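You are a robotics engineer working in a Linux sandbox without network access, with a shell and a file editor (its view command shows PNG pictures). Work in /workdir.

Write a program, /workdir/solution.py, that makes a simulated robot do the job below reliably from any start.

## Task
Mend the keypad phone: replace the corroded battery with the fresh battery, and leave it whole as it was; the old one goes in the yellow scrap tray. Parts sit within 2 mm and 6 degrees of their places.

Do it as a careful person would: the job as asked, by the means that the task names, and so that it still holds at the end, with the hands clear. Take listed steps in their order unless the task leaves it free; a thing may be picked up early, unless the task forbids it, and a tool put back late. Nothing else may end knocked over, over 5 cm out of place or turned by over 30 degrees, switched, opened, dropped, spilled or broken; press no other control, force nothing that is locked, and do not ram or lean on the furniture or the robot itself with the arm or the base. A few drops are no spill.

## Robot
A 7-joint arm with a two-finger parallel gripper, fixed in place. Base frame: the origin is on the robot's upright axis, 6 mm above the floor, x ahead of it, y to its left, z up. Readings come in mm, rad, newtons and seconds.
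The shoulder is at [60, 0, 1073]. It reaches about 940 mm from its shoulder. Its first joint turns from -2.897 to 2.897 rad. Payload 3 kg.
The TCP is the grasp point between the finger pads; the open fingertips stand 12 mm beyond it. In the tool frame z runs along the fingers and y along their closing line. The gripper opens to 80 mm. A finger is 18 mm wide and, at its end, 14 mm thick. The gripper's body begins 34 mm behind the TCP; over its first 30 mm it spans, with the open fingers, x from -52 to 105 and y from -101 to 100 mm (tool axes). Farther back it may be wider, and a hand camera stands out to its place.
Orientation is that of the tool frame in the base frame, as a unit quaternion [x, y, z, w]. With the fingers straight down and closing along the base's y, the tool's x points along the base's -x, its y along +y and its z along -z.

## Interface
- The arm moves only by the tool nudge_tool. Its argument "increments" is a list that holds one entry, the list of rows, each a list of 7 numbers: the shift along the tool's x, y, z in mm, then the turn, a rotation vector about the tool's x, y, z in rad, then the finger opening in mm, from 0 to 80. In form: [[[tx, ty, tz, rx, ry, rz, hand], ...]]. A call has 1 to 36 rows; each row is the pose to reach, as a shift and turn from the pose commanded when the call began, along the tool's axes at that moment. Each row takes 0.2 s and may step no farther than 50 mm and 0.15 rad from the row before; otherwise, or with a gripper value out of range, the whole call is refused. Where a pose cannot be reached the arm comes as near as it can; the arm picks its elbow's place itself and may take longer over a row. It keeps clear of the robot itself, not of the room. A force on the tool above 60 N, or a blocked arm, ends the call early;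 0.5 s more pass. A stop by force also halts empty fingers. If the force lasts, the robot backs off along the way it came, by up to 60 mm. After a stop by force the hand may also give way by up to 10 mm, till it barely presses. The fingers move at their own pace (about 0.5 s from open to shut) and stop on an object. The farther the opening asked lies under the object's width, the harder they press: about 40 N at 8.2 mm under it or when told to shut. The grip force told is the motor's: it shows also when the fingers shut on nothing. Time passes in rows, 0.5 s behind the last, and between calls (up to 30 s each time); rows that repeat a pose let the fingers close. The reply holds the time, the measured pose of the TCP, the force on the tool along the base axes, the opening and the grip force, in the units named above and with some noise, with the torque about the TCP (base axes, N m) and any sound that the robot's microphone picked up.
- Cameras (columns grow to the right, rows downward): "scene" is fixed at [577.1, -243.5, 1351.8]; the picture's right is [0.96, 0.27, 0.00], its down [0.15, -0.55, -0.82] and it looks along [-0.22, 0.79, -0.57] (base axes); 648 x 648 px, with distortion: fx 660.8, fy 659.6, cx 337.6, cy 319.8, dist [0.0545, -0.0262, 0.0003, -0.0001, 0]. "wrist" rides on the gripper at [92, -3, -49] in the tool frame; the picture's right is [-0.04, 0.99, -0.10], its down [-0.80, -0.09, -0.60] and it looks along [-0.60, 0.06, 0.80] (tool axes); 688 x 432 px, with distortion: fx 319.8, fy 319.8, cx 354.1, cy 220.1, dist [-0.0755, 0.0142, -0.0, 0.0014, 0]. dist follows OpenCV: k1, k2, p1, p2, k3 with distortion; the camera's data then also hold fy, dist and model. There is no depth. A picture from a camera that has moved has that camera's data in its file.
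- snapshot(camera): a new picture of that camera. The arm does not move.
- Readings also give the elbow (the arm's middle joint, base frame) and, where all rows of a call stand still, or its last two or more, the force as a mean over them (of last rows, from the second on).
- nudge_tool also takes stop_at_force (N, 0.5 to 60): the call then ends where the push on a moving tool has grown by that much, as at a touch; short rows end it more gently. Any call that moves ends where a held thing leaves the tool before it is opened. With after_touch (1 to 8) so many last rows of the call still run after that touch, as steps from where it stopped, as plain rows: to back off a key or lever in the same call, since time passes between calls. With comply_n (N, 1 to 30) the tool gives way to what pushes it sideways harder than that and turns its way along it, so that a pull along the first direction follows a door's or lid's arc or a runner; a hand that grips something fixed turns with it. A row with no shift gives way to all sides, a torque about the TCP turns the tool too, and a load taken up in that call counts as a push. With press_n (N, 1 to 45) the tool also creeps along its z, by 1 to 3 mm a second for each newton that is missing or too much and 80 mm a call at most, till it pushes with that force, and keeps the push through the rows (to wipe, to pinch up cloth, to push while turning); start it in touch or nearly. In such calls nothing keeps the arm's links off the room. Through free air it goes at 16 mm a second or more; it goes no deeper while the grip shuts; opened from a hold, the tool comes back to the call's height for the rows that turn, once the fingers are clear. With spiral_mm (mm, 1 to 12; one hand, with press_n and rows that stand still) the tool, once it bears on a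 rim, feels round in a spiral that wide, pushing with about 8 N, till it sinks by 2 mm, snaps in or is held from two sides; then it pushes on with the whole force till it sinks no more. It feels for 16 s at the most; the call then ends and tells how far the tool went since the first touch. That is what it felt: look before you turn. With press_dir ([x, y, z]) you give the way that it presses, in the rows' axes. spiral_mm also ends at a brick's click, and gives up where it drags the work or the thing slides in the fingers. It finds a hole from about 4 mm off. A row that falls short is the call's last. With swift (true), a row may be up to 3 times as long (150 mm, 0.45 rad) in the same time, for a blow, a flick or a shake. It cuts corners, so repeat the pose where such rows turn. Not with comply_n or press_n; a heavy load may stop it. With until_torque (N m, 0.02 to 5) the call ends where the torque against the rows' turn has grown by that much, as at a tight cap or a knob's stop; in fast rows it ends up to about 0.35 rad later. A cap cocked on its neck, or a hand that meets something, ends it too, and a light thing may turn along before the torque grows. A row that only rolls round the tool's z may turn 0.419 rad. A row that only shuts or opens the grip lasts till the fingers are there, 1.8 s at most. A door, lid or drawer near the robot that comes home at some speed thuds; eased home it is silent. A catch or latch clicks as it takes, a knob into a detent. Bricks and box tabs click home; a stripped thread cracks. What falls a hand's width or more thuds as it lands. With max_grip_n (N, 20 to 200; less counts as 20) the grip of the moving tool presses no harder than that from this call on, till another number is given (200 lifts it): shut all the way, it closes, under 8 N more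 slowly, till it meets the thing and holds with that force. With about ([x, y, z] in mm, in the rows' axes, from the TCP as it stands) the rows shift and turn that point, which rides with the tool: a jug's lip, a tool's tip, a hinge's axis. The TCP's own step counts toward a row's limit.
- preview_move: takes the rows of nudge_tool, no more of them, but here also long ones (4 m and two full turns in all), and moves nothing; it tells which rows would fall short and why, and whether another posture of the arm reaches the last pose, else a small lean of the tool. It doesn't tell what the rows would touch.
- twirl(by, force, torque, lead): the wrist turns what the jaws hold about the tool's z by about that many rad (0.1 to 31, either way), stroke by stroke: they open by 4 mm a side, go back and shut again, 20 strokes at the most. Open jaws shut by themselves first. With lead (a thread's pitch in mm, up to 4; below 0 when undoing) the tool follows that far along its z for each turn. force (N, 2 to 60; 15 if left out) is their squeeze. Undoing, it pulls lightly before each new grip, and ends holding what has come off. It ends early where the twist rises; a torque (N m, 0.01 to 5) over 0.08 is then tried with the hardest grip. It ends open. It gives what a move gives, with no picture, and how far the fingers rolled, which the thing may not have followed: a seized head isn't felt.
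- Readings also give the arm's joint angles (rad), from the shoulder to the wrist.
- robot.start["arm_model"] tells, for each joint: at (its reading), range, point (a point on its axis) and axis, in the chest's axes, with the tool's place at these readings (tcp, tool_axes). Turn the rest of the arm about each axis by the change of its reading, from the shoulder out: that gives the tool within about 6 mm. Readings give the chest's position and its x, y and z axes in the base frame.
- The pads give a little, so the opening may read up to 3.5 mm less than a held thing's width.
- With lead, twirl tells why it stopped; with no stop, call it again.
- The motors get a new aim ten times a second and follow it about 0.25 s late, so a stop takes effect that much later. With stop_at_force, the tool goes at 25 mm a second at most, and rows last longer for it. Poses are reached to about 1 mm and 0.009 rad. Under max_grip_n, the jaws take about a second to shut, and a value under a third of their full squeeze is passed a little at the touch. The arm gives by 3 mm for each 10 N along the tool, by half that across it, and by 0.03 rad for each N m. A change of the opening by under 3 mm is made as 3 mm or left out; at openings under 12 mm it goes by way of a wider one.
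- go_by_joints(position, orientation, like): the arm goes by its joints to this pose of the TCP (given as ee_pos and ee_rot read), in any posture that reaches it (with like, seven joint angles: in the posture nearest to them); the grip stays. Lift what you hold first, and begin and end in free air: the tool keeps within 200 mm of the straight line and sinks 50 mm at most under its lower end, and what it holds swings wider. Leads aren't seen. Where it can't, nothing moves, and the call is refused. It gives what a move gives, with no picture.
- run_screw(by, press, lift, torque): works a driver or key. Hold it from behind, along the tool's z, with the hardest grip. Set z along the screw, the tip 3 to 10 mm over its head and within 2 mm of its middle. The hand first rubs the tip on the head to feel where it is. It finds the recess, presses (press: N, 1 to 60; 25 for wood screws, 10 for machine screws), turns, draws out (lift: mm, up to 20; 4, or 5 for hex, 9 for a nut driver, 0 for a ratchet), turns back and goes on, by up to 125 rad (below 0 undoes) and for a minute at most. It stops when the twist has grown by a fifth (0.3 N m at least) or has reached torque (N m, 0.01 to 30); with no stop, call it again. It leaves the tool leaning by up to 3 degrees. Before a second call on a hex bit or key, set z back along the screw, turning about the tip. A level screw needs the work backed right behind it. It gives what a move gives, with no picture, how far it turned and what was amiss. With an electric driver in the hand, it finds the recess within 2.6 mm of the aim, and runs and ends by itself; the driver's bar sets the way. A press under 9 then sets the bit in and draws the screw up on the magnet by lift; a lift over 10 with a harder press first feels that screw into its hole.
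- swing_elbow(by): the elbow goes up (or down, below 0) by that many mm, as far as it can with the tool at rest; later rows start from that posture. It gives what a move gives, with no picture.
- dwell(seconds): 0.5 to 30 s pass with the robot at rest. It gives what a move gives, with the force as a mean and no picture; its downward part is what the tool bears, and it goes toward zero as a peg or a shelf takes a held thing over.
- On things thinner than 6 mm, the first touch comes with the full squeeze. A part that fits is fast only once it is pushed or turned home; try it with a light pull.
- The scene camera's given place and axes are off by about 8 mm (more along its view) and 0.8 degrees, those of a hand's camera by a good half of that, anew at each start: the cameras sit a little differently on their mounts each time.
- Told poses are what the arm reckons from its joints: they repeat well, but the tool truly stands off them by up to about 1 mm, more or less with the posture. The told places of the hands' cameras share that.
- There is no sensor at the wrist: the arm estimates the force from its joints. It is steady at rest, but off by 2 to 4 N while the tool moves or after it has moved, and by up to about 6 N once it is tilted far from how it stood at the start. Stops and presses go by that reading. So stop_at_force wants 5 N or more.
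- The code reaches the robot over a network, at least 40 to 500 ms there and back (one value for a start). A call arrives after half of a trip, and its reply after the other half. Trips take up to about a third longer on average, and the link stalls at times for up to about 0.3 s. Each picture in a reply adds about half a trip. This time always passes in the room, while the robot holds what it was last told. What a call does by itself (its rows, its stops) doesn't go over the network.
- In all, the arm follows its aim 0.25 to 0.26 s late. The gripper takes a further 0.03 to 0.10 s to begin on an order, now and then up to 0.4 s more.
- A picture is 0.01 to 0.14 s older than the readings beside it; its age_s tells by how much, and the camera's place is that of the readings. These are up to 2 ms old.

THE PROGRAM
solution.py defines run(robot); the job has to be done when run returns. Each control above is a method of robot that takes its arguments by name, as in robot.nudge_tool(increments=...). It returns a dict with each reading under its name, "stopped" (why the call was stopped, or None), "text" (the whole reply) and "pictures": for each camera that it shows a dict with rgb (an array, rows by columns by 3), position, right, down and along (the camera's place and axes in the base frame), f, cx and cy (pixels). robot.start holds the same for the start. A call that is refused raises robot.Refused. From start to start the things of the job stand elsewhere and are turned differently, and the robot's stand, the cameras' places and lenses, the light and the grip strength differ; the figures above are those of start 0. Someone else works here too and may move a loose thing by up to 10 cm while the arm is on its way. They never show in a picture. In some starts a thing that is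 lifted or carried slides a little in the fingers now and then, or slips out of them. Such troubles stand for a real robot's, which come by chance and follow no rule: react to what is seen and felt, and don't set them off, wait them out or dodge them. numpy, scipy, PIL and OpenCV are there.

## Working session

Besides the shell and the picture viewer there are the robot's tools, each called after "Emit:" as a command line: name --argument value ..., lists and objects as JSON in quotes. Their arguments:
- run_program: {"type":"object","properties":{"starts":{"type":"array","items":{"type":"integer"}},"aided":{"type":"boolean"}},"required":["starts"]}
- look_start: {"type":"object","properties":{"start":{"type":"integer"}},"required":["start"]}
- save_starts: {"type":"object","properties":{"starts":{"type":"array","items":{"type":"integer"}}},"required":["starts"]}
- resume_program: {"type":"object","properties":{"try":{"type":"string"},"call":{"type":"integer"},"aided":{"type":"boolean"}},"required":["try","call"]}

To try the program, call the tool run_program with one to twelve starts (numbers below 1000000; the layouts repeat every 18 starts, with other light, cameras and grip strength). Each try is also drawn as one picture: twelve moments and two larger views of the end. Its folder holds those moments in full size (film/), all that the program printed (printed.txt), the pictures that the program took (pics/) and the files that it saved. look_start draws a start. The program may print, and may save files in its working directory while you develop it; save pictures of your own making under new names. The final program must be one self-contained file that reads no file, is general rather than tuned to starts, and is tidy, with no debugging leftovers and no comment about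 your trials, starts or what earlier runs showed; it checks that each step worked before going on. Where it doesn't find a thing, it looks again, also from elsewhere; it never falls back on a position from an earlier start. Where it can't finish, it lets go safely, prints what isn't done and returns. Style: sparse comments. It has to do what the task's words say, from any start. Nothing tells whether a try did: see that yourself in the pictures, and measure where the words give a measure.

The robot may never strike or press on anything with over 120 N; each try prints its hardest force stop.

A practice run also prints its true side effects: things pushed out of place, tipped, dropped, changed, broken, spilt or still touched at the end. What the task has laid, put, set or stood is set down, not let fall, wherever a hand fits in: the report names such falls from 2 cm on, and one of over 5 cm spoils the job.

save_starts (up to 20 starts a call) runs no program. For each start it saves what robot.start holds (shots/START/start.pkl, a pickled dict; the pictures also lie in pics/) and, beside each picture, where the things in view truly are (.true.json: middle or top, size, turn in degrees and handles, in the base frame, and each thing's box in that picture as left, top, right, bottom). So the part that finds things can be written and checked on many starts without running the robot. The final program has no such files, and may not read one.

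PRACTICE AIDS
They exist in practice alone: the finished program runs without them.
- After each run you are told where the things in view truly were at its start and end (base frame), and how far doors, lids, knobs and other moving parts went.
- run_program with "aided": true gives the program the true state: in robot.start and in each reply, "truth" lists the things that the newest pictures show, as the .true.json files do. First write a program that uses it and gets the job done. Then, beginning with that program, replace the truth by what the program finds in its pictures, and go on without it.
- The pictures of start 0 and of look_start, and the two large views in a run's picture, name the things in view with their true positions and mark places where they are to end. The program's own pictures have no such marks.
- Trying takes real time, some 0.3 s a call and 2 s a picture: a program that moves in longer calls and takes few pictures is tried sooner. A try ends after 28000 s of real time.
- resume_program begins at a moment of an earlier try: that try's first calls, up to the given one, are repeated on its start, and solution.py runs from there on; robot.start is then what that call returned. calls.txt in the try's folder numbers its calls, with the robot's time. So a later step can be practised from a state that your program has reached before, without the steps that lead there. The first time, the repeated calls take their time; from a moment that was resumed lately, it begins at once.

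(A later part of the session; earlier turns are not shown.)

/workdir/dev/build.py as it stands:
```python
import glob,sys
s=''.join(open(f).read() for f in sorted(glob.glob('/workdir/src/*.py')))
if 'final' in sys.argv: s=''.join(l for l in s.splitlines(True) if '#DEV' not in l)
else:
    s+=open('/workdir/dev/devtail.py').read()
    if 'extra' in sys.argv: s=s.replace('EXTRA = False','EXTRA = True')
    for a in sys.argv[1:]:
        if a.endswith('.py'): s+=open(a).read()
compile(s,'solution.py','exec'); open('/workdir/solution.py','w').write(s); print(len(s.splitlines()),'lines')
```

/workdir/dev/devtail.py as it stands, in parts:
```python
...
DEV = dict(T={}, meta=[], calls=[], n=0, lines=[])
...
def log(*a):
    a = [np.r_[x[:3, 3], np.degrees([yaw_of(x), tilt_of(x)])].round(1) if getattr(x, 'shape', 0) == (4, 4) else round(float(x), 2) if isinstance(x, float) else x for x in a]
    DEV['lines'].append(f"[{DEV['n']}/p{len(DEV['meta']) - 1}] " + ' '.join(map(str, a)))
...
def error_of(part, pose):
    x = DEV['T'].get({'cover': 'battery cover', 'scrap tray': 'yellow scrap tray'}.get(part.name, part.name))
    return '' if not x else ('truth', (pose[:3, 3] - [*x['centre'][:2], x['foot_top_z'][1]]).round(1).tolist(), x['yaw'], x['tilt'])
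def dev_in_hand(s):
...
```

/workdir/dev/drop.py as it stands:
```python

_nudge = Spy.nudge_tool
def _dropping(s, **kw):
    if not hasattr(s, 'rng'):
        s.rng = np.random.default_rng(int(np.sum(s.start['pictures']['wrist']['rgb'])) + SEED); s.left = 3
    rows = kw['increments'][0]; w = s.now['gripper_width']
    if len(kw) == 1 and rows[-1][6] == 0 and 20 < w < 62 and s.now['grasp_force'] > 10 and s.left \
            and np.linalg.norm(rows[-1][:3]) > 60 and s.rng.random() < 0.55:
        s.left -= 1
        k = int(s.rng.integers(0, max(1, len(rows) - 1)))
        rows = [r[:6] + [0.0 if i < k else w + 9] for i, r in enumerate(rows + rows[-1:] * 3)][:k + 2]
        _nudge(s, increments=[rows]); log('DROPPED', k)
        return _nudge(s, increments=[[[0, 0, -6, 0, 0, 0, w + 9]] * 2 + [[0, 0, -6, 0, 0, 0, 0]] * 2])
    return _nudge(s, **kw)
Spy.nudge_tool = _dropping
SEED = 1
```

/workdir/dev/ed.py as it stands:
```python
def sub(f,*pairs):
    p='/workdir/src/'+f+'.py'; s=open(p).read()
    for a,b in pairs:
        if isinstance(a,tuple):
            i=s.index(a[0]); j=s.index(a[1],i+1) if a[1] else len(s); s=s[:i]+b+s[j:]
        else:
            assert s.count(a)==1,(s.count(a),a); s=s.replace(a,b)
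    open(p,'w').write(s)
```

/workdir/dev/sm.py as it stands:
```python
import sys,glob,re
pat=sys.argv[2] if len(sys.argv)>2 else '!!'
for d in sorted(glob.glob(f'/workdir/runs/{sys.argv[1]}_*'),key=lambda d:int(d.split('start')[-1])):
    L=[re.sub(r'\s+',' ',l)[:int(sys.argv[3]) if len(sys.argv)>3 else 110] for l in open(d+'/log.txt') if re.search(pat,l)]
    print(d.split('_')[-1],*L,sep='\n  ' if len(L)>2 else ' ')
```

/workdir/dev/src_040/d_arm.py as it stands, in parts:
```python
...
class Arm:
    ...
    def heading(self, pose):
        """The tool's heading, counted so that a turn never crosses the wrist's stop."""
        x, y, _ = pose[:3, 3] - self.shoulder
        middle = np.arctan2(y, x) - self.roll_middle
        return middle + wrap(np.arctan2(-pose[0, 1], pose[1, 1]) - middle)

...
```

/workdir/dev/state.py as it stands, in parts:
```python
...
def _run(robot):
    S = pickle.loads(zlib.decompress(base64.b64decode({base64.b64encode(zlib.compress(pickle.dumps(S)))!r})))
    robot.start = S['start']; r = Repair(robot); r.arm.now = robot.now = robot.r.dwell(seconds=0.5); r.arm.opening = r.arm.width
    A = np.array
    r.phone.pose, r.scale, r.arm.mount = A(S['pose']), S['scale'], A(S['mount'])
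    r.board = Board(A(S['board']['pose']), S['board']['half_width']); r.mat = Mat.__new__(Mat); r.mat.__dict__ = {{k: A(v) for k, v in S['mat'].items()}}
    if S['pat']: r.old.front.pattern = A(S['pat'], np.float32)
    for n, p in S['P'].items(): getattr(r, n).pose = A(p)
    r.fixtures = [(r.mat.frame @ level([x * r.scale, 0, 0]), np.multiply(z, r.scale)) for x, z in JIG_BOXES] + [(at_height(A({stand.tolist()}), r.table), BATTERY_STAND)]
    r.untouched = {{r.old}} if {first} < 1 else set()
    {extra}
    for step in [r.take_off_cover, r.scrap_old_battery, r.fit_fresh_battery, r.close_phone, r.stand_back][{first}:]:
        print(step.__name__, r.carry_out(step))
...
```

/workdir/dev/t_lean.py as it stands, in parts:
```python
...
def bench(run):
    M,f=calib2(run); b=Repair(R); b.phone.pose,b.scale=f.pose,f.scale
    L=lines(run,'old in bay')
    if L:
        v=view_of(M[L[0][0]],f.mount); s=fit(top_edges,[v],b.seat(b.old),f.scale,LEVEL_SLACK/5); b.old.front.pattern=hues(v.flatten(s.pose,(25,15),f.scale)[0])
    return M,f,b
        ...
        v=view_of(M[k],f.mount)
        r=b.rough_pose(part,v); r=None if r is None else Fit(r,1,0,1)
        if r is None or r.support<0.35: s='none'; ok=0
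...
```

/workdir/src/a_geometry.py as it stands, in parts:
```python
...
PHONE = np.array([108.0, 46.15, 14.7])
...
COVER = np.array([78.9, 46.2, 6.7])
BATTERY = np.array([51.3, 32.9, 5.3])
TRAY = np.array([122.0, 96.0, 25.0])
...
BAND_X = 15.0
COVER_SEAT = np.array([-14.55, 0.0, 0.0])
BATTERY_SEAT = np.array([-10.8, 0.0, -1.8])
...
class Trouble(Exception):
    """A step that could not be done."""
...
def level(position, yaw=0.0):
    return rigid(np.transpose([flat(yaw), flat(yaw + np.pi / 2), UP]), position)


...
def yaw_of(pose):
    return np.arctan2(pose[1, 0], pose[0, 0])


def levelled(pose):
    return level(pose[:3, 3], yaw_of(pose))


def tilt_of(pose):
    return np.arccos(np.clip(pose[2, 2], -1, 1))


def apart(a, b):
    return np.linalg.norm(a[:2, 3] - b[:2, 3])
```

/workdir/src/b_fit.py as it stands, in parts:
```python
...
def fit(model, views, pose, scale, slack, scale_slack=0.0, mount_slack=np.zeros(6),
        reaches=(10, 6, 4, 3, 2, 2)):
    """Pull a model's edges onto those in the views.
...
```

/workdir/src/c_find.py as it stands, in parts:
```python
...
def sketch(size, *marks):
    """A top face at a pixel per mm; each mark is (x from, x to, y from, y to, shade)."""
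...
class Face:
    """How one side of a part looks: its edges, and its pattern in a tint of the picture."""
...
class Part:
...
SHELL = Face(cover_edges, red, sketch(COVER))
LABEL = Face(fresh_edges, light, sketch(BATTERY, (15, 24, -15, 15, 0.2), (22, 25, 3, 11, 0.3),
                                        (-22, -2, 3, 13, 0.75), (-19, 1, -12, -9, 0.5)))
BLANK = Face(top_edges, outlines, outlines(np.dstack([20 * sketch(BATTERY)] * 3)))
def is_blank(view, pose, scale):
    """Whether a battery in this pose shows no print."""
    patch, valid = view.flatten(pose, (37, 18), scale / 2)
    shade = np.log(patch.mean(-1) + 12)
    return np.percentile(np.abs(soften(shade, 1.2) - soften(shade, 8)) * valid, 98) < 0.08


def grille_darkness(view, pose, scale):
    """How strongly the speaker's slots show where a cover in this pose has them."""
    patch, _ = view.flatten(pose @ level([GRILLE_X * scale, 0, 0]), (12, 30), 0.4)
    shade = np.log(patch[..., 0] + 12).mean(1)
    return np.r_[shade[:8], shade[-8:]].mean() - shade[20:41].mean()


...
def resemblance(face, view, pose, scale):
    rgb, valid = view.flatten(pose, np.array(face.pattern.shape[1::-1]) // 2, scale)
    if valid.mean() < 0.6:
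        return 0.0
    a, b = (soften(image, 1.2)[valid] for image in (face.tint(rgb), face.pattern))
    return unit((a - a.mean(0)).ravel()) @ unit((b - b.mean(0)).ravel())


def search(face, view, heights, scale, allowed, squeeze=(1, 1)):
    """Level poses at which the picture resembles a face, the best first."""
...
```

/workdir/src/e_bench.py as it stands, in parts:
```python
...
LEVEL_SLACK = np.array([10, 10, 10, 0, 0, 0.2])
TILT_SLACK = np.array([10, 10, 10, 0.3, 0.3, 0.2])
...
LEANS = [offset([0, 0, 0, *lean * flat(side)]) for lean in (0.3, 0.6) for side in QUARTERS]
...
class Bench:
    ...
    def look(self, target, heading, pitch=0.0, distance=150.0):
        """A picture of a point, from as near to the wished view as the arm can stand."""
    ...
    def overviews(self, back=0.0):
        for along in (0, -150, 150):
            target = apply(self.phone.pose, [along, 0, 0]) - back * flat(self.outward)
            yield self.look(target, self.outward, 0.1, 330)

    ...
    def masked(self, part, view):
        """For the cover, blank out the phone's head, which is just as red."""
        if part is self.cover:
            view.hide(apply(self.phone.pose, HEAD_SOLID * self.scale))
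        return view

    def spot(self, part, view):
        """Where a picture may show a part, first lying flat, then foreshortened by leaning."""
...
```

```bash
cd /workdir/dev && python3 sm.py 042 'turn over|FLIPPED|located (c|f)|!!' 125 | sed "s/'truth', //; s/ battery//" | head -150
```

```text
start1026
  [46/p13] located cover [356.9 417.6 741.9 -51.6 0. ] ([-0.1, 0.6, 0.9], -52.0, 0) 
  [78/p20] located corroded [352.5 575.9 739.6 -51.8 0. ] ([-0.5, -0.1, 0.6], -52.0, 0) 
  [88/p21] turn over 2.19 [ 324. 677.5 761.5 -141.8 73.5] [ 320.7 675.1 783.1 -141.6 146.8] 
  [93/p21] FLIPPED corroded 
  [102/p25] located corroded [275.9 631.8 739.5 162.5 0. ] ([-0.1, 0.8, 0.5], 162.0, 0) 
  [128/p31] located corroded [572.8 327.3 741.9 159.9 0. ] ([-0.2, 0.3, -1.1], 160.0, 0) 
  [128/p31] !! scrap_old_battery True 
  [134/p34] located fresh [298.2 504.7 755.8 -53.2 0. ] ([-0.8, -0.3, 0.8], -53.0, 0) 
  [143/p35] turn over 2.35 [ 324.2 678.2 761.5 -142.2 73.3] [ 320.7 675.1 783.2 -141.6 146.8] 
  [148/p35] FLIPPED fresh 
  [288/p100] located fresh [ 253.5 621.2 739.4 -140.7 0. ] ([-0.5, 0.2, 0.4], 39.0, 180) OVERTURNED 
  [311/p104] located fresh [357.1 609.9 739.4 -23.1 0. ] ([0.1, -0.1, 0.4], 157.0, 180) OVERTURNED 
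  [321/p105] turn over 2.13 [ 324.9 677.8 761.5 -141.2 73.1] [ 320.7 675.1 783. -141.6 146.8] 
  [335/p108] located fresh [ 254.6 620.9 739.6 -139.2 0. ] ([-0.4, -0.1, 0.6], -139.0, 0) 
  [376/p114] located fresh [429.6 499.1 763.9 -51.6 0. ] ([-0.4, 0.1, -0.1], -52.0, 0) 
  [376/p114] !! fit_fresh_battery True 
  [382/p117] located cover [356.8 417.6 742.1 -51.6 0. ] ([-0.2, 0.6, 1.1], -52.0, 0) 
  [405/p121] located cover [356. 399.1 742. -51.5 0. ] ([-0.0, 0.1, 1.0], -52.0, 0) 
  [415/p122] turn over 1.46 [386.4 361.2 774.5 127.2 73.4] [386.6 360. 804.1 -51.6 146.8] 
  [420/p122] FLIPPED cover 
  [427/p125] located cover [448.6 279.8 741.9 -52.5 0. ] ([-0.4, -0.2, 0.9], -53.0, 180) OVERTURNED 
  [437/p126] turn over 1.53 [400.2 343. 774.4 -51.6 73.2] [401.5 341.1 803.4 -51.6 146.8] 
  [449/p129] located cover [459.1 267.4 741.9 128.7 0. ] ([0.1, 0.4, 0.9], 129.0, 0) 
  [488/p135] located cover [427.1 502.1 766.2 -51.5 0. ] ([0.1, 0.1, 1.2], -52.0, 0) 
  [488/p135] !! close_phone True 
start1027
  [65/p14] located cover [189.9 548. 744.5 -39.2 0. ] ([-0.1, -0.0, 0.5], -39.0, 0) 
  [97/p21] located corroded [175. 714. 741.8 -39.1 0. ] ([0.0, -0.0, -0.2], -39.0, 0) 
  [120/p25] located corroded [137.7 667.2 742. -38.7 0. ] ([-0.3, 0.2, 0.0], -39.0, 0) 
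  [129/p26] turn over 2.23 [ 29.2 672.7 764.9 20.5 73.1] [ 33.6 674.3 786.1 20.8 146.8] 
  [134/p26] FLIPPED corroded 
  [143/p30] located corroded [102.6 701.7 742.2 29.3 0. ] ([0.6, -0.3, 0.2], 29.0, 0) 
  [169/p36] located corroded [441. 488.1 744.9 19.9 4.6] ([0.0, -0.9, -1.1], 20.0, 0) 
  [169/p36] !! scrap_old_battery True 
  [177/p39] located fresh [201. 850.5 756.4 -41.9 0. ] ([0.0, -0.5, -0.6], -42.0, 0) 
  [200/p43] located fresh [137.6 668.1 742.3 -39.2 0. ] ([0.6, 0.1, 0.3], -39.0, 0) 
  [210/p44] turn over 2.18 [ 168.6 723.9 764.9 -159.5 73.3] [ 165.3 721.8 786.3 -159.2 146.8] 
  [217/p44] FLIPPED fresh 
  [224/p47] located fresh [ 94.3 696.4 742.1 -148.9 0. ] ([0.3, -0.6, 0.1], -149.0, 0) 
  [264/p53] located fresh [267.9 638.2 767.9 -39.1 0. ] ([-0.1, 0.2, -0.1], -39.0, 0) 
  [264/p53] !! fit_fresh_battery True 
  [270/p56] located cover [189.6 548.1 744.3 -39.2 0. ] ([-0.4, 0.1, 0.3], -39.0, 0) 
  [293/p60] located cover [180.4 555.8 744.3 -39.2 0. ] ([0.4, -0.2, 0.3], -39.0, 0) 
  [303/p61] turn over 1.52 [134.9 592.1 778.8 -41. 72.9] [135.9 590.9 808.2 -39.2 146.8] 
  [308/p61] FLIPPED cover 
  [315/p64] located cover [215.6 525.1 744.7 140.6 0. ] ([-0.4, 0.1, 0.7], 141.0, 180) OVERTURNED 
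  [325/p65] turn over 1.54 [237. 508.3 778.7 -39.8 72.9] [238.2 507.5 807.7 -39.2 146.8] 
  [337/p68] located cover [261.3 493.4 744.7 136.3 0. ] ([0.3, 0.4, 0.7], -44.0, 180) OVERTURNED 
  [360/p72] located cover [329.5 433.8 744.8 -39.3 0. ] ([-0.5, -0.2, 0.8], 141.0, 180) OVERTURNED 
  [369/p73] turn over 1.63 [283.7 470.5 778.8 -39.8 73.4] [284.7 469.5 807.8 -39.2 146.8] 
  [381/p76] located cover [364.3 407.5 744.5 -34.6 0. ] ([0.3, -0.5, 0.5], -35.0, 0) 
  [431/p82] located cover [265. 640.6 769.8 -39.4 0. ] ([-0.0, -0.4, -0.2], -39.0, 0) 
  [431/p82] !! close_phone True 
start1028
  [49/p13] located cover [ 631.1 -304.6 743.7 -140.7 0. ] ([-0.9, 0.4, 0.7], -141.0, 0) 
  [81/p20] located corroded [ 571.3 -369.9 741. -140.6 0. ] ([-0.7, 0.1, 0.0], -141.0, 0) 
  [92/p21] !! setup the part slipped out of the fingers 
  [100/p24] located corroded [ 636.9 -331.8 747.9 -130. 19.9] ([-0.1, 0.2, -7.1], -130.0, 20) 
  [106/p24] !! setup the corroded lay awkwardly and had to be pushed aside 
  [114/p27] located corroded [ 606.9 -374.3 741.3 -141.2 0. ] ([-0.1, 0.7, 0.3], -141.0, 0) 
  [137/p31] located corroded [ 739.8 -215.5 741.4 -140.4 0. ] ([-0.2, 0.5, 0.4], -141.0, 0) 
  [146/p32] turn over 3.81 [ 784.6 -147.8 763. 39.5 73. ] [ 780.6 -150.3 784.7 -140.6 146.8] 
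  [153/p32] FLIPPED corroded 
  [218/p64] located corroded [ 720.9 -196.7 740.9 -141.8 0. ] ([-1.1, 0.3, -0.1], -142.0, 180) OVERTURNED 
  [245/p70] located corroded [ 528.3 -498.5 743.6 30.1 0. ] ([0.3, 0.5, -1.4], -150.0, 180) OVERTURNED 
  [245/p70] !! scrap_old_battery True 
  [253/p73] located fresh [ 838.6 -309.7 756.8 157.4 0. ] ([-0.4, 0.3, -0.2], 157.0, 0) 
  [265/p74] turn over 3.59 [ 560.7 -347.2 763.2 41.3 73.3] [ 556.5 -350. 784.4 -140.6 146.8] 
  [270/p74] FLIPPED fresh 
  [415/p143] located fresh [ 495.9 -400.8 740.9 -139.4 0. ] ([-0.1, 0.2, -0.1], -139.0, 180) OVERTURNED 
  [425/p144] turn over 3.05 [ 560.4 -347.3 763. -140.9 72.9] [ 556.5 -350. 784.7 -140.6 146.8] 
  [437/p147] located fresh [ 495.2 -399.1 741.3 39.6 0. ] ([0.2, 0.9, 0.3], 40.0, 0) 
  [448/p148] !! Trouble: the part slipped out of the fingers. 
  [456/p151] located fresh [ 513.8 -400.4 741.2 54.5 0. ] ([-0.2, 0.6, 0.2], 54.0, 0) 
  [497/p157] located fresh [ 704.3 -399.4 765.7 -140.6 0. ] ([0.3, 0.6, -0.3], -141.0, 0) 
  [497/p157] !! fit_fresh_battery True 
  [503/p160] located cover [ 629.7 -304.7 743.4 -141.7 0. ] ([-0.3, 0.3, 0.4], -142.0, 0) 
  [526/p164] located cover [ 631.5 -304.7 743.4 -140.3 0. ] ([-0.5, 0.3, 0.4], -140.0, 0) 
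  [536/p165] turn over 1.55 [ 704.1 -243.8 776.3 -141.1 73.3] [ 703.1 -245. 805.3 -140.6 146.8] 
  [541/p165] FLIPPED cover 
  [548/p168] located cover [ 623.4 -309.9 743.7 39.7 0. ] ([-0.6, 1.1, 0.7], 40.0, 180) OVERTURNED 
  [571/p172] located cover [ 593.4 -334.8 743.6 39.3 0. ] ([-0.6, 0.2, 0.6], -141.0, 180) OVERTURNED 
  [578/p173] turn over 1.81 [ 704.2 -244.7 776.2 -140.1 73. ] [ 703.1 -245. 805.7 -140.6 146.8] 
  [590/p176] located cover [ 620.7 -313.2 743.4 -140.7 0. ] ([-0.3, 0.8, 0.4], -141.0, 0) 
  [637/p182] located cover [ 707.2 -396.8 767.7 -140.8 0. ] ([0.2, 1.2, 0.7], -141.0, 0) 
  [637/p182] !! close_phone True 
start1029
  [47/p13] located cover [132.1 566.4 753.4 -44.2 0. ] ([0.1, -0.6, 0.4], -44.0, 0) 
  [79/p20] located corroded [194.4 504.6 751. -44.2 0. ] ([0.4, -0.4, -0.0], -44.0, 0) 
  [99/p24] located corroded [238. 446.4 751.2 -44.1 0. ] ([-0.0, -0.6, 0.2], -44.0, 0) 
  [109/p25] turn over 4.23 [ 306.1 572.2 772.2 -134.6 73.3] [ 302.6 567.8 794. -134.2 146.8] 
  [114/p25] FLIPPED corroded 
  [179/p57] located corroded [243.3 508.6 751.1 43.1 0. ] ([0.3, -0.4, 0.1], 43.0, 180) OVERTURNED 
  [181/p58] !! Trouble: the corroded has moved. 
  [190/p62] located corroded [ 161.4 457.8 751.1 -144.1 0. ] ([0.4, -0.2, 0.1], 36.0, 180) OVERTURNED 
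  [217/p68] located corroded [347. 458.9 754.8 30.4 0. ] ([0.0, -0.1, -0.2], 30.0, 180) OVERTURNED 
  [217/p68] !! scrap_old_battery True 
  [223/p71] located fresh [ 53.1 693.9 765.6 99.7 0. ] ([0.1, -0.1, -0.4], 100.0, 0) 
  [233/p72] turn over 3.95 [173.2 493.6 772.3 -43.9 73.4] [176.4 489.6 794.3 -44.2 146.8] 
  [238/p72] FLIPPED fresh 
  [369/p137] located fresh [240. 428.9 751. 135.5 0. ] ([-0.0, -0.1, 0.0], 136.0, 180) OVERTURNED 
  [392/p141] located fresh [178.4 488.3 750.9 135.4 0. ] ([0.4, -0.7, -0.1], -45.0, 180) OVERTURNED 
  [415/p145] located fresh [230.2 488.7 751.2 12.8 0. ] ([0.2, -0.3, 0.2], -167.0, 180) OVERTURNED 
  [425/p146] turn over 3.65 [ 297.5 563. 772.2 -133.9 73.3] [ 294.2 559.2 794. -134.2 146.8] 
  [437/p149] located fresh [ 241.6 508. 752. -135.8 0. ] ([0.6, 0.0, 1.0], -136.0, 0) 
  [441/p150] !! Trouble: a finger finds no room beside the fresh. 
  [449/p153] located fresh [ 241.6 508.1 751.7 -135.8 0. ] ([0.6, 0.1, 0.7], -136.0, 0) 
  [453/p154] !! Trouble: a finger finds no room beside the fresh. 
  [461/p157] located fresh [ 241.6 508.2 751.6 -135.7 0. ] ([0.6, 0.2, 0.6], -136.0, 0) 
  [467/p157] !! Trouble: the fresh lay awkwardly and had to be pushed aside. 
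  [475/p160] located fresh [ 224.2 490.5 751.7 -135.8 0. ] ([0.2, -0.5, 0.7], -136.0, 0) 
  [517/p166] located fresh [209.6 641.9 774.6 -44.2 0. ] ([0.6, -0.1, -0.4], -44.0, 0) 
  [517/p166] !! fit_fresh_battery True 
  [523/p169] located cover [131.9 566.5 753.4 -44.2 0. ] ([-0.1, -0.5, 0.4], -44.0, 0) 
  [546/p173] located cover [156.8 542.5 753.4 -42.9 0. ] ([-0.2, -0.5, 0.4], -43.0, 0) 
  [556/p174] turn over 1.89 [ 97.1 599.2 785. 134.5 73.4] [ 98.4 598.8 814.7 -44.2 146.8] 
  [561/p174] FLIPPED cover 
  [568/p177] located cover [177.5 524.5 753.7 -43.2 0. ] ([0.5, -0.5, 0.7], -43.0, 180) OVERTURNED 
  [578/p178] turn over 1.96 [ 97.3 600.5 784.9 135.3 73.5] [ 98.4 598.8 814.4 -44.2 146.8] 
  [590/p181] located cover [171.8 529.5 753.3 -43.8 0. ] ([-0.2, -0.5, 0.3], -44.0, 0) 
  [636/p187] located cover [206.8 644. 776.4 -43.9 0. ] ([-0.2, -0.0, 0.4], -44.0, 0) 
  [636/p187] !! close_phone True 
```

```bash
cd /workdir/dev && cat > e.py <<'EOF'
from ed import sub
sub('c_find',
('''    front: Face
    back: Face = None
''','''    faces: list
'''),
('return self.back if self.overturned else self.front','return self.faces[-1 if self.overturned else 0]'),
)
sub('e_bench',
(('        self.phone = Part(','    @property\n    def top'),'''        self.phone = Part("phone", PHONE, [Face(phone_edges, red, sketch(PHONE, (38, 45, -4, 4, 0.0)))])
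        self.tray = Part("scrap tray", TRAY, [Face(None, yellow, sketch(TRAY))])
        self.cover = Part("cover", COVER, [SHELL], COVER_SEAT)
        self.old = Part("corroded battery", BATTERY, [Face(top_edges, hues), BLANK], BATTERY_SEAT)
        self.fresh = Part("fresh battery", BATTERY, [LABEL, BLANK], BATTERY_SEAT)

'''),
(('    def spot(self',None),'''    def candidates(self, part, view):
        """Faces and poses at which a picture may show a part, lying flat or foreshortened by leaning."""
        for face in part.faces:
            for pose in search(face, view, self.table + np.array([8, 21, 34]), self.scale, self.allowed):
                yield face, pose
        for face, squeeze in product(part.faces, ((0.72, 1), (1, 0.7))):
            for pose in search(face, view, [self.table + 16], self.scale, self.allowed, squeeze)[:1]:
                yield face, pose

    def match(self, face, views, pose, reaches=(10, 6, 4, 3, 2, 2)):
        """The best fit of a face near a pose, level unless it clearly lies tilted."""
        def attempt(start, slack):
            result = fit(face.edges, views, start, self.scale, slack, reaches=reaches)
            likeness = max(resemblance(face, view, result.pose, self.scale) for view in views[-2:])
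            result.support *= likeness if likeness > (0.78 if face is BLANK else 0.65) else 0.0
            return result

        best = attempt(levelled(pose), LEVEL_SLACK)
        starts, to_beat = [best.pose, pose], best.support + 0.05
        if best.support < 0.8:
            starts += [levelled(pose) @ lean for lean in LEANS]
        for start in starts:
            tilted = attempt(start, TILT_SLACK)
            if tilt_of(tilted.pose) > 0.04 and tilted.support > to_beat:
                best, to_beat = tilted, tilted.support
        log('   match', face.tint.__name__, len(views), best.pose, round(best.support, 2))  #DEV
        return best

    def credible(self, part, face, view, pose):
        """A battery must truly show this face, and must not be the other battery."""
        if part is self.cover:
            return True
        other = self.fresh if part is self.old else self.old
        taken = other.pose is not None and apart(pose, other.pose) < 15
        return is_blank(view, pose, self.scale) == (face is BLANK) and not taken

    def sighting(self, part, view):
        """The face and pose of a part as one picture shows them."""
        if part is self.tray:
            poses = search(part.face, view, [self.table + 16], self.scale, self.allowed)
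            return (part.face, poses[0]) if poses else None
        best, support = None, 0.35
        for face, pose in self.candidates(part, self.masked(part, view)):
            result = self.match(face, [view], pose)
            if result.support > support and self.credible(part, face, view, result.pose):
                best, support = (face, result.pose), result.support
            if support > 0.8:
                break
        return best

    def wider_views(self, part):
        yield from self.overviews()
        if part.pose is not None:
            for turn in (-2, 0, 2):
                yield self.look(part.pose[:3, 3], self.outward + turn, 0.2, 210)
        yield from self.overviews(back=90)

    def guesses(self, part):
        if part.pose is not None:
            yield part.pose
        for view in self.wider_views(part):
            seen = self.sighting(part, view)
            if seen:
                yield seen[1]

    def right_way_round(self, face, view, pose):
        """The pose or its look-alike that is turned end for end, whichever the picture bears out."""
        label_shift = (BAND_X - BATTERY[0] / 2) * self.scale if face is LABEL else 0.0
        twin = pose @ level([label_shift, 0, 0], np.pi)
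        if face is SHELL:
            return max(pose, twin, key=lambda end: grille_darkness(view, end, self.scale))
        return max(pose, twin, key=lambda end: self.match(face, [view], end).support)

    def measure(self, part, guess):
        """Look closely for a part near a guess; tells whether it was found."""
        pitch, distance = (0.3, 240) if part is self.tray else (0.35, 190)
        views = [self.look(guess[:3, 3], self.arm.heading(self.arm.pose), pitch, distance)]
        seen = self.sighting(part, views[0])
        if not seen:
            return False
        face, pose = seen
        if part is not self.tray:
            pose = self.right_way_round(face, views[0], pose)
            for pitch in (0.5, 0.0):
                views.append(self.masked(part, self.look(pose[:3, 3], yaw_of(pose) + np.pi, pitch, 135)))
            pose = self.match(face, views, pose, (20, 14, 9, 6, 4, 3)).pose
            fine = self.match(face, views, self.right_way_round(face, views[1], pose))
            if fine.support < 0.55 or not self.credible(part, face, views[1], fine.pose):
                return False
            pose = fine.pose
        hollow = face is SHELL and max(grille_darkness(view, pose, self.scale) for view in views) < 0.08
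        part.pose, part.overturned = pose, face is BLANK or hollow
        log('located', part.name, pose, error_of(part, pose), 'OVERTURNED' * int(part.overturned))  #DEV
        return True

    def locate(self, part):
        """Measure where a part lies, looking further afield if it is not where it was."""
        if not any(self.measure(part, guess) for guess in self.guesses(part)):
            raise Trouble(f"the {part.name} is nowhere to be seen")


'''),
)
sub('a_geometry',('combinations, islice, product','combinations, product'))
sub('f_job',
('old.front.pattern is None','old.face.pattern is None'),
('old.front.pattern = ','old.face.pattern = '),
('''            pose = self.locate(self.cover)
''','''            self.locate(self.cover)
            pose = self.cover.pose
'''),
)
EOF
python3 e.py; sed -i "s/r.old.front.pattern/r.old.face.pattern/" state.py; sed -i "s/b.old.front.pattern/b.old.face.pattern/; s/r=b.rough_pose(part,v); r=None if r is None else Fit(r,1,0,1)/r=b.sighting(part,v); r=None if r is None else Fit(r[1],1,0,1)/" t_lean.py; python3 t_lean.py | grep '1008\|{' | cut -c1-250; grep -n 'self.locate' ../src/*.py; sed -i 's/^SEED = .*/SEED = 2/' drop.py; python3 build.py drop.py
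```

```text
1008 ('fresh bat', 163) 34mm/35d 2mm/16d 60mm/3d 2mm/18d 2mm/17d 72mm/14d
{-1: 3, 0: 2, 1: 14, 2: 99} 91.08028244972229
../src/f_job.py:367:        self.locate(part)
../src/f_job.py:384:            self.locate(self.cover)
../src/f_job.py:401:        self.locate(self.tray)
../src/f_job.py:403:            self.locate(old)
1653 lines
```

Emit:
run_program --starts '[1030,1031,1032,1033,1034,1035,1036,1037]' --aided true

```text
start 1030: the program ran to its end; ended at 495 s after 308 calls; force stops 0; side effects: none; picture: runs/043_start1030/film.png
truly, at the start (base frame, mm): fresh battery middle [182.0, 770.0, 751.0], turned -47.0 degrees; red keypad phone middle [330.0, 639.0, 758.0], turned -43.0 degrees; battery cover middle [320.0, 649.0, 761.0], turned -43.0 degrees; scrap top [446.0, 493.0, 737.0], turned -38.0 degrees; eye cup middle [554.0, 282.0, 742.0], turned -40.0 degrees; eye cup middle [636.0, 174.0, 742.0], turned -62.0 degrees; optical head middle [653.0, 334.0, 806.0], turned -24.0 degrees; stop collar middle [710.0, 134.0, 740.0], turned -29.0 degrees
truly, at the end (base frame, mm): red keypad phone middle [330.0, 639.0, 758.0], turned -43.0 degrees; battery cover middle [320.0, 649.0, 761.0], turned -43.0 degrees; corroded battery middle [474.0, 497.0, 740.0], turned -40.0 degrees; scrap top [446.0, 493.0, 737.0], turned -38.0 degrees; yellow scrap tray middle [446.0, 493.0, 745.0], turned -38.0 degrees; battery rest middle [184.0, 765.0, 741.0], turned -40.0 degrees; leaflet middle [478.0, 844.0, 866.0], turned -27.0 degrees
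[127] Trouble: the part slipped out of the fingers.
[196] Trouble: the part slipped out of the fingers.
[210] Trouble: the cover lay awkwardly and had to be pushed aside.
[224] Trouble: the cover lay awkwardly and had to be pushed aside.
[308] The phone is mended.
calls 308 pics 69 cpu 24

start 1031: the program ran to its end; ended at 314 s after 221 calls; force stops 0; side effects: none; picture: runs/043_start1031/film.png
truly, at the start (base frame, mm): fresh battery middle [393.0, 574.0, 760.0], turned -22.0 degrees; red keypad phone middle [275.0, 702.0, 767.0], turned -41.0 degrees; battery cover middle [264.0, 711.0, 770.0], turned -41.0 degrees; scrap top [55.0, 772.0, 747.0], turned -67.0 degrees; eye cup middle [504.0, 281.0, 751.0], turned 12.0 degrees; eye cup middle [567.0, 246.0, 751.0], turned -14.0 degrees; optical head middle [700.0, 410.0, 817.0], turned 19.0 degrees; battery rest middle [397.0, 577.0, 750.0], turned -26.0 degrees; stop collar middle [673.0, 292.0, 750.0], turned 6.0 degrees
truly, at the end (base frame, mm): red keypad phone middle [275.0, 702.0, 767.0], turned -41.0 degrees; battery cover middle [264.0, 711.0, 770.0], turned -41.0 degrees; corroded battery middle [79.0, 753.0, 749.0], turned -17.0 degrees; scrap top [55.0, 772.0, 747.0], turned -67.0 degrees; battery rest middle [397.0, 577.0, 750.0], turned -26.0 degrees; yellow scrap tray middle [55.0, 772.0, 755.0], turned -67.0 degrees; leaflet middle [503.0, 821.0, 875.0], turned -54.0 degrees
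[64] Trouble: the part slipped out of the fingers.
[86] Trouble: the part slipped out of the fingers.
[102] Trouble: the corroded battery lay awkwardly and had to be pushed aside.
[221] The phone is mended.
calls 221 pics 54 cpu 16

start 1032: the program ran to its end; ended at 472 s after 345 calls; force stops 0; side effects: none; picture: runs/043_start1032/film.png
truly, at the start (base frame, mm): fresh battery middle [38.0, 675.0, 750.0], turned -24.0 degrees; red keypad phone middle [276.0, 645.0, 757.0], turned -42.0 degrees; battery cover middle [265.0, 654.0, 761.0], turned -42.0 degrees; scrap top [421.0, 485.0, 737.0], turned -54.0 degrees; yellow scrap tray middle [421.0, 485.0, 746.0], turned -54.0 degrees; eye cup middle [503.0, 249.0, 742.0], turned -64.0 degrees; eye cup middle [550.0, 189.0, 742.0], turned -20.0 degrees; optical head middle [706.0, 337.0, 798.0], turned -4.0 degrees
truly, at the end (base frame, mm): red keypad phone middle [276.0, 645.0, 757.0], turned -42.0 degrees; battery cover middle [265.0, 654.0, 761.0], turned -42.0 degrees; corroded battery middle [419.0, 486.0, 740.0], turned -50.0 degrees; scrap top [421.0, 485.0, 737.0], turned -54.0 degrees; battery rest middle [39.0, 680.0, 740.0], turned -40.0 degrees; yellow scrap tray middle [421.0, 485.0, 746.0], turned -54.0 degrees; leaflet middle [517.0, 840.0, 866.0], turned -37.0 degrees
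[36] Trouble: the part slipped out of the fingers.
[50] Trouble: the cover lay awkwardly and had to be pushed aside.
[64] Trouble: the cover lay awkwardly and had to be pushed aside.
[149] Trouble: the part slipped out of the fingers.
[268] Trouble: the part slipped out of the fingers.
[282] Trouble: the cover lay awkwardly and had to be pushed aside.
[345] The phone is mended.
calls 345 pics 74 cpu 25

start 1033: the program ran to its end; ended at 389 s after 257 calls; force stops 0; side effects: none; picture: runs/043_start1033/film.png
truly, at the start (base frame, mm): fresh battery middle [600.0, 395.0, 763.0], turned 115.0 degrees; red keypad phone middle [470.0, 558.0, 772.0], turned -51.0 degrees; battery cover middle [461.0, 570.0, 776.0], turned -51.0 degrees; scrap top [306.0, 671.0, 750.0], turned 131.0 degrees; eye cup middle [664.0, 180.0, 755.0], turned -30.0 degrees; battery rest middle [602.0, 391.0, 753.0], turned 110.0 degrees; optical head middle [772.0, 167.0, 818.0], turned -48.0 degrees; eye cup middle [728.0, 73.0, 755.0], turned -86.0 degrees; stop collar middle [774.0, 10.0, 753.0], turned -12.0 degrees
truly, at the end (base frame, mm): red keypad phone middle [470.0, 558.0, 772.0], turned -50.0 degrees; battery cover middle [461.0, 570.0, 776.0], turned -51.0 degrees; corroded battery middle [304.0, 674.0, 753.0], turned -50.0 degrees; scrap top [306.0, 671.0, 750.0], turned 131.0 degrees; yellow scrap tray middle [306.0, 671.0, 759.0], turned 131.0 degrees; battery rest middle [602.0, 391.0, 753.0], turned 110.0 degrees; leaflet middle [721.0, 621.0, 879.0], turned -52.0 degrees
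[58] Trouble: the part slipped out of the fingers.
[143] Trouble: the part slipped out of the fingers.
[257] The phone is mended.
calls 257 pics 55 cpu 15

start 1034: the program ran to its end; ended at 720 s after 463 calls; force stops 0; side effects: none; picture: runs/043_start1034/film.png
truly, at the start (base frame, mm): fresh battery middle [454.0, 589.0, 761.0], turned 145.0 degrees; red keypad phone middle [285.0, 712.0, 768.0], turned -38.0 degrees; battery cover middle [274.0, 721.0, 771.0], turned -38.0 degrees; scrap top [96.0, 742.0, 748.0], turned -14.0 degrees; yellow scrap tray middle [96.0, 742.0, 757.0], turned -14.0 degrees
truly, at the end (base frame, mm): red keypad phone middle [285.0, 712.0, 768.0], turned -38.0 degrees; battery cover middle [274.0, 721.0, 771.0], turned -38.0 degrees; corroded battery middle [117.0, 726.0, 750.0], turned -41.0 degrees; scrap top [97.0, 746.0, 748.0], turned -14.0 degrees; yellow scrap tray middle [97.0, 746.0, 757.0], turned -14.0 degrees; battery rest middle [455.0, 584.0, 751.0], turned -50.0 degrees; leaflet middle [462.0, 865.0, 876.0], turned -49.0 degrees; eye cup middle [506.0, 363.0, 753.0], turned -74.0 degrees
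[64] Trouble: the part slipped out of the fingers.
[82] Trouble: the part slipped out of the fingers.
[241] Trouble: a finger finds no room beside the corroded battery.
[255] Trouble: a finger finds no room beside the corroded battery.
[271] Trouble: a finger finds no room beside the corroded battery.
[285] Trouble: a finger finds no room beside the corroded battery.
[301] Trouble: a finger finds no room beside the corroded battery.
[315] Trouble: a finger finds no room beside the corroded battery.
[331] Trouble: a finger finds no room beside the corroded battery.
[345] Trouble: a finger finds no room beside the corroded battery.
[361] Trouble: a finger finds no room beside the corroded battery.
[375] Trouble: a finger finds no room beside the corroded battery.
[391] Trouble: a finger finds no room beside the corroded battery.
[405] Trouble: a finger finds no room beside the corroded battery.
[421] Trouble: a finger finds no room beside the corroded battery.
[435] Trouble: a finger finds no room beside the corroded battery.
[451] Trouble: a finger finds no room beside the corroded battery.
[463] The phone is mended.
calls 463 pics 135 cpu 68

start 1035: the program ran to its end; ended at 761 s after 507 calls; force stops 0; side effects: none; picture: runs/043_start1035/film.png
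truly, at the start (base frame, mm): fresh battery middle [41.0, 552.0, 754.0], turned 107.0 degrees; red keypad phone middle [270.0, 558.0, 762.0], turned -40.0 degrees; battery cover middle [258.0, 568.0, 765.0], turned -40.0 degrees; scrap top [432.0, 403.0, 741.0], turned -44.0 degrees; battery rest middle [39.0, 557.0, 744.0], turned -58.0 degrees; leaflet middle [394.0, 668.0, 870.0], turned -42.0 degrees
truly, at the end (base frame, mm): red keypad phone middle [270.0, 558.0, 762.0], turned -40.0 degrees; battery cover middle [258.0, 568.0, 765.0], turned -40.0 degrees; corroded battery middle [448.0, 381.0, 744.0], turned -91.0 degrees; scrap top [432.0, 403.0, 741.0], turned -44.0 degrees; leaflet middle [394.0, 668.0, 870.0], turned -42.0 degrees; yellow scrap tray middle [432.0, 403.0, 750.0], turned -44.0 degrees; battery rest middle [39.0, 557.0, 744.0], turned -58.0 degrees; eye cup middle [481.0, 236.0, 745.0], turned -29.0 degrees
[109] Trouble: the phone comes out of its jig.
[212] Trouble: the phone comes out of its jig.
[260] Trouble: the part slipped out of the fingers.
[280] Trouble: the part slipped out of the fingers.
[294] Trouble: the cover lay awkwardly and had to be pushed aside.
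[308] Trouble: the cover lay awkwardly and had to be pushed aside.
[393] Trouble: the part slipped out of the fingers.
[507] The phone is mended.
calls 507 pics 82 cpu 26

start 1036: the program ran to its end; ended at 452 s after 324 calls; force stops 0; side effects: none; picture: runs/043_start1036/film.png
truly, at the start (base frame, mm): fresh battery middle [266.0, 663.0, 751.0], turned 86.0 degrees; red keypad phone middle [349.0, 532.0, 758.0], turned -46.0 degrees; battery cover middle [338.0, 543.0, 761.0], turned -46.0 degrees; scrap top [468.0, 372.0, 737.0], turned -27.0 degrees; battery rest middle [263.0, 660.0, 741.0], turned -66.0 degrees
truly, at the end (base frame, mm): red keypad phone middle [349.0, 532.0, 758.0], turned -46.0 degrees; battery cover middle [338.0, 543.0, 761.0], turned -46.0 degrees; corroded battery middle [466.0, 375.0, 740.0], turned -60.0 degrees; scrap top [468.0, 372.0, 737.0], turned -27.0 degrees; battery rest middle [263.0, 660.0, 741.0], turned -66.0 degrees; yellow scrap tray middle [468.0, 372.0, 746.0], turned -27.0 degrees; leaflet middle [481.0, 683.0, 866.0], turned -42.0 degrees
[35] Trouble: the part slipped out of the fingers.
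[49] Trouble: the cover lay awkwardly and had to be pushed aside.
[108] Trouble: the part slipped out of the fingers.
[170] Trouble: the cover lay awkwardly and had to be pushed aside.
[190] Trouble: the part slipped out of the fingers.
[204] Trouble: the cover lay awkwardly and had to be pushed aside.
[218] Trouble: the cover lay awkwardly and had to be pushed aside.
[232] Trouble: the cover lay awkwardly and had to be pushed aside.
[246] Trouble: the cover lay awkwardly and had to be pushed aside.
[324] The phone is mended.
calls 324 pics 76 cpu 35

start 1037: the program ran to its end; ended at 262 s after 204 calls; force stops 0; side effects: none; picture: runs/043_start1037/film.png
truly, at the start (base frame, mm): fresh battery middle [5.0, 716.0, 756.0], turned 167.0 degrees; red keypad phone middle [230.0, 684.0, 763.0], turned -39.0 degrees; battery cover middle [218.0, 694.0, 766.0], turned -39.0 degrees; scrap top [358.0, 568.0, 741.0], turned -30.0 degrees; eye cup middle [507.0, 264.0, 745.0], turned -23.0 degrees; optical head middle [591.0, 375.0, 808.0], turned -23.0 degrees; eye cup middle [444.0, 348.0, 745.0], turned -52.0 degrees; stop collar middle [620.0, 263.0, 744.0], turned -42.0 degrees; focus arm middle [739.0, 282.0, 771.0], turned 13.0 degrees
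truly, at the end (base frame, mm): red keypad phone middle [230.0, 684.0, 763.0], turned -39.0 degrees; battery cover middle [218.0, 694.0, 766.0], turned -39.0 degrees; corroded battery middle [336.0, 607.0, 755.0], turned -30.0 degrees; scrap top [358.0, 569.0, 741.0], turned -30.0 degrees; yellow scrap tray middle [358.0, 569.0, 749.0], turned -30.0 degrees; battery rest middle [9.0, 715.0, 745.0], turned -17.0 degrees; leaflet middle [424.0, 829.0, 869.0], turned -34.0 degrees; eye cup middle [444.0, 348.0, 745.0], turned -52.0 degrees
[36] Trouble: the part slipped out of the fingers.
[62] Trouble: the part slipped out of the fingers.
[92] Trouble: the part slipped out of the fingers.
[204] The phone is mended.
calls 204 pics 49 cpu 15
```

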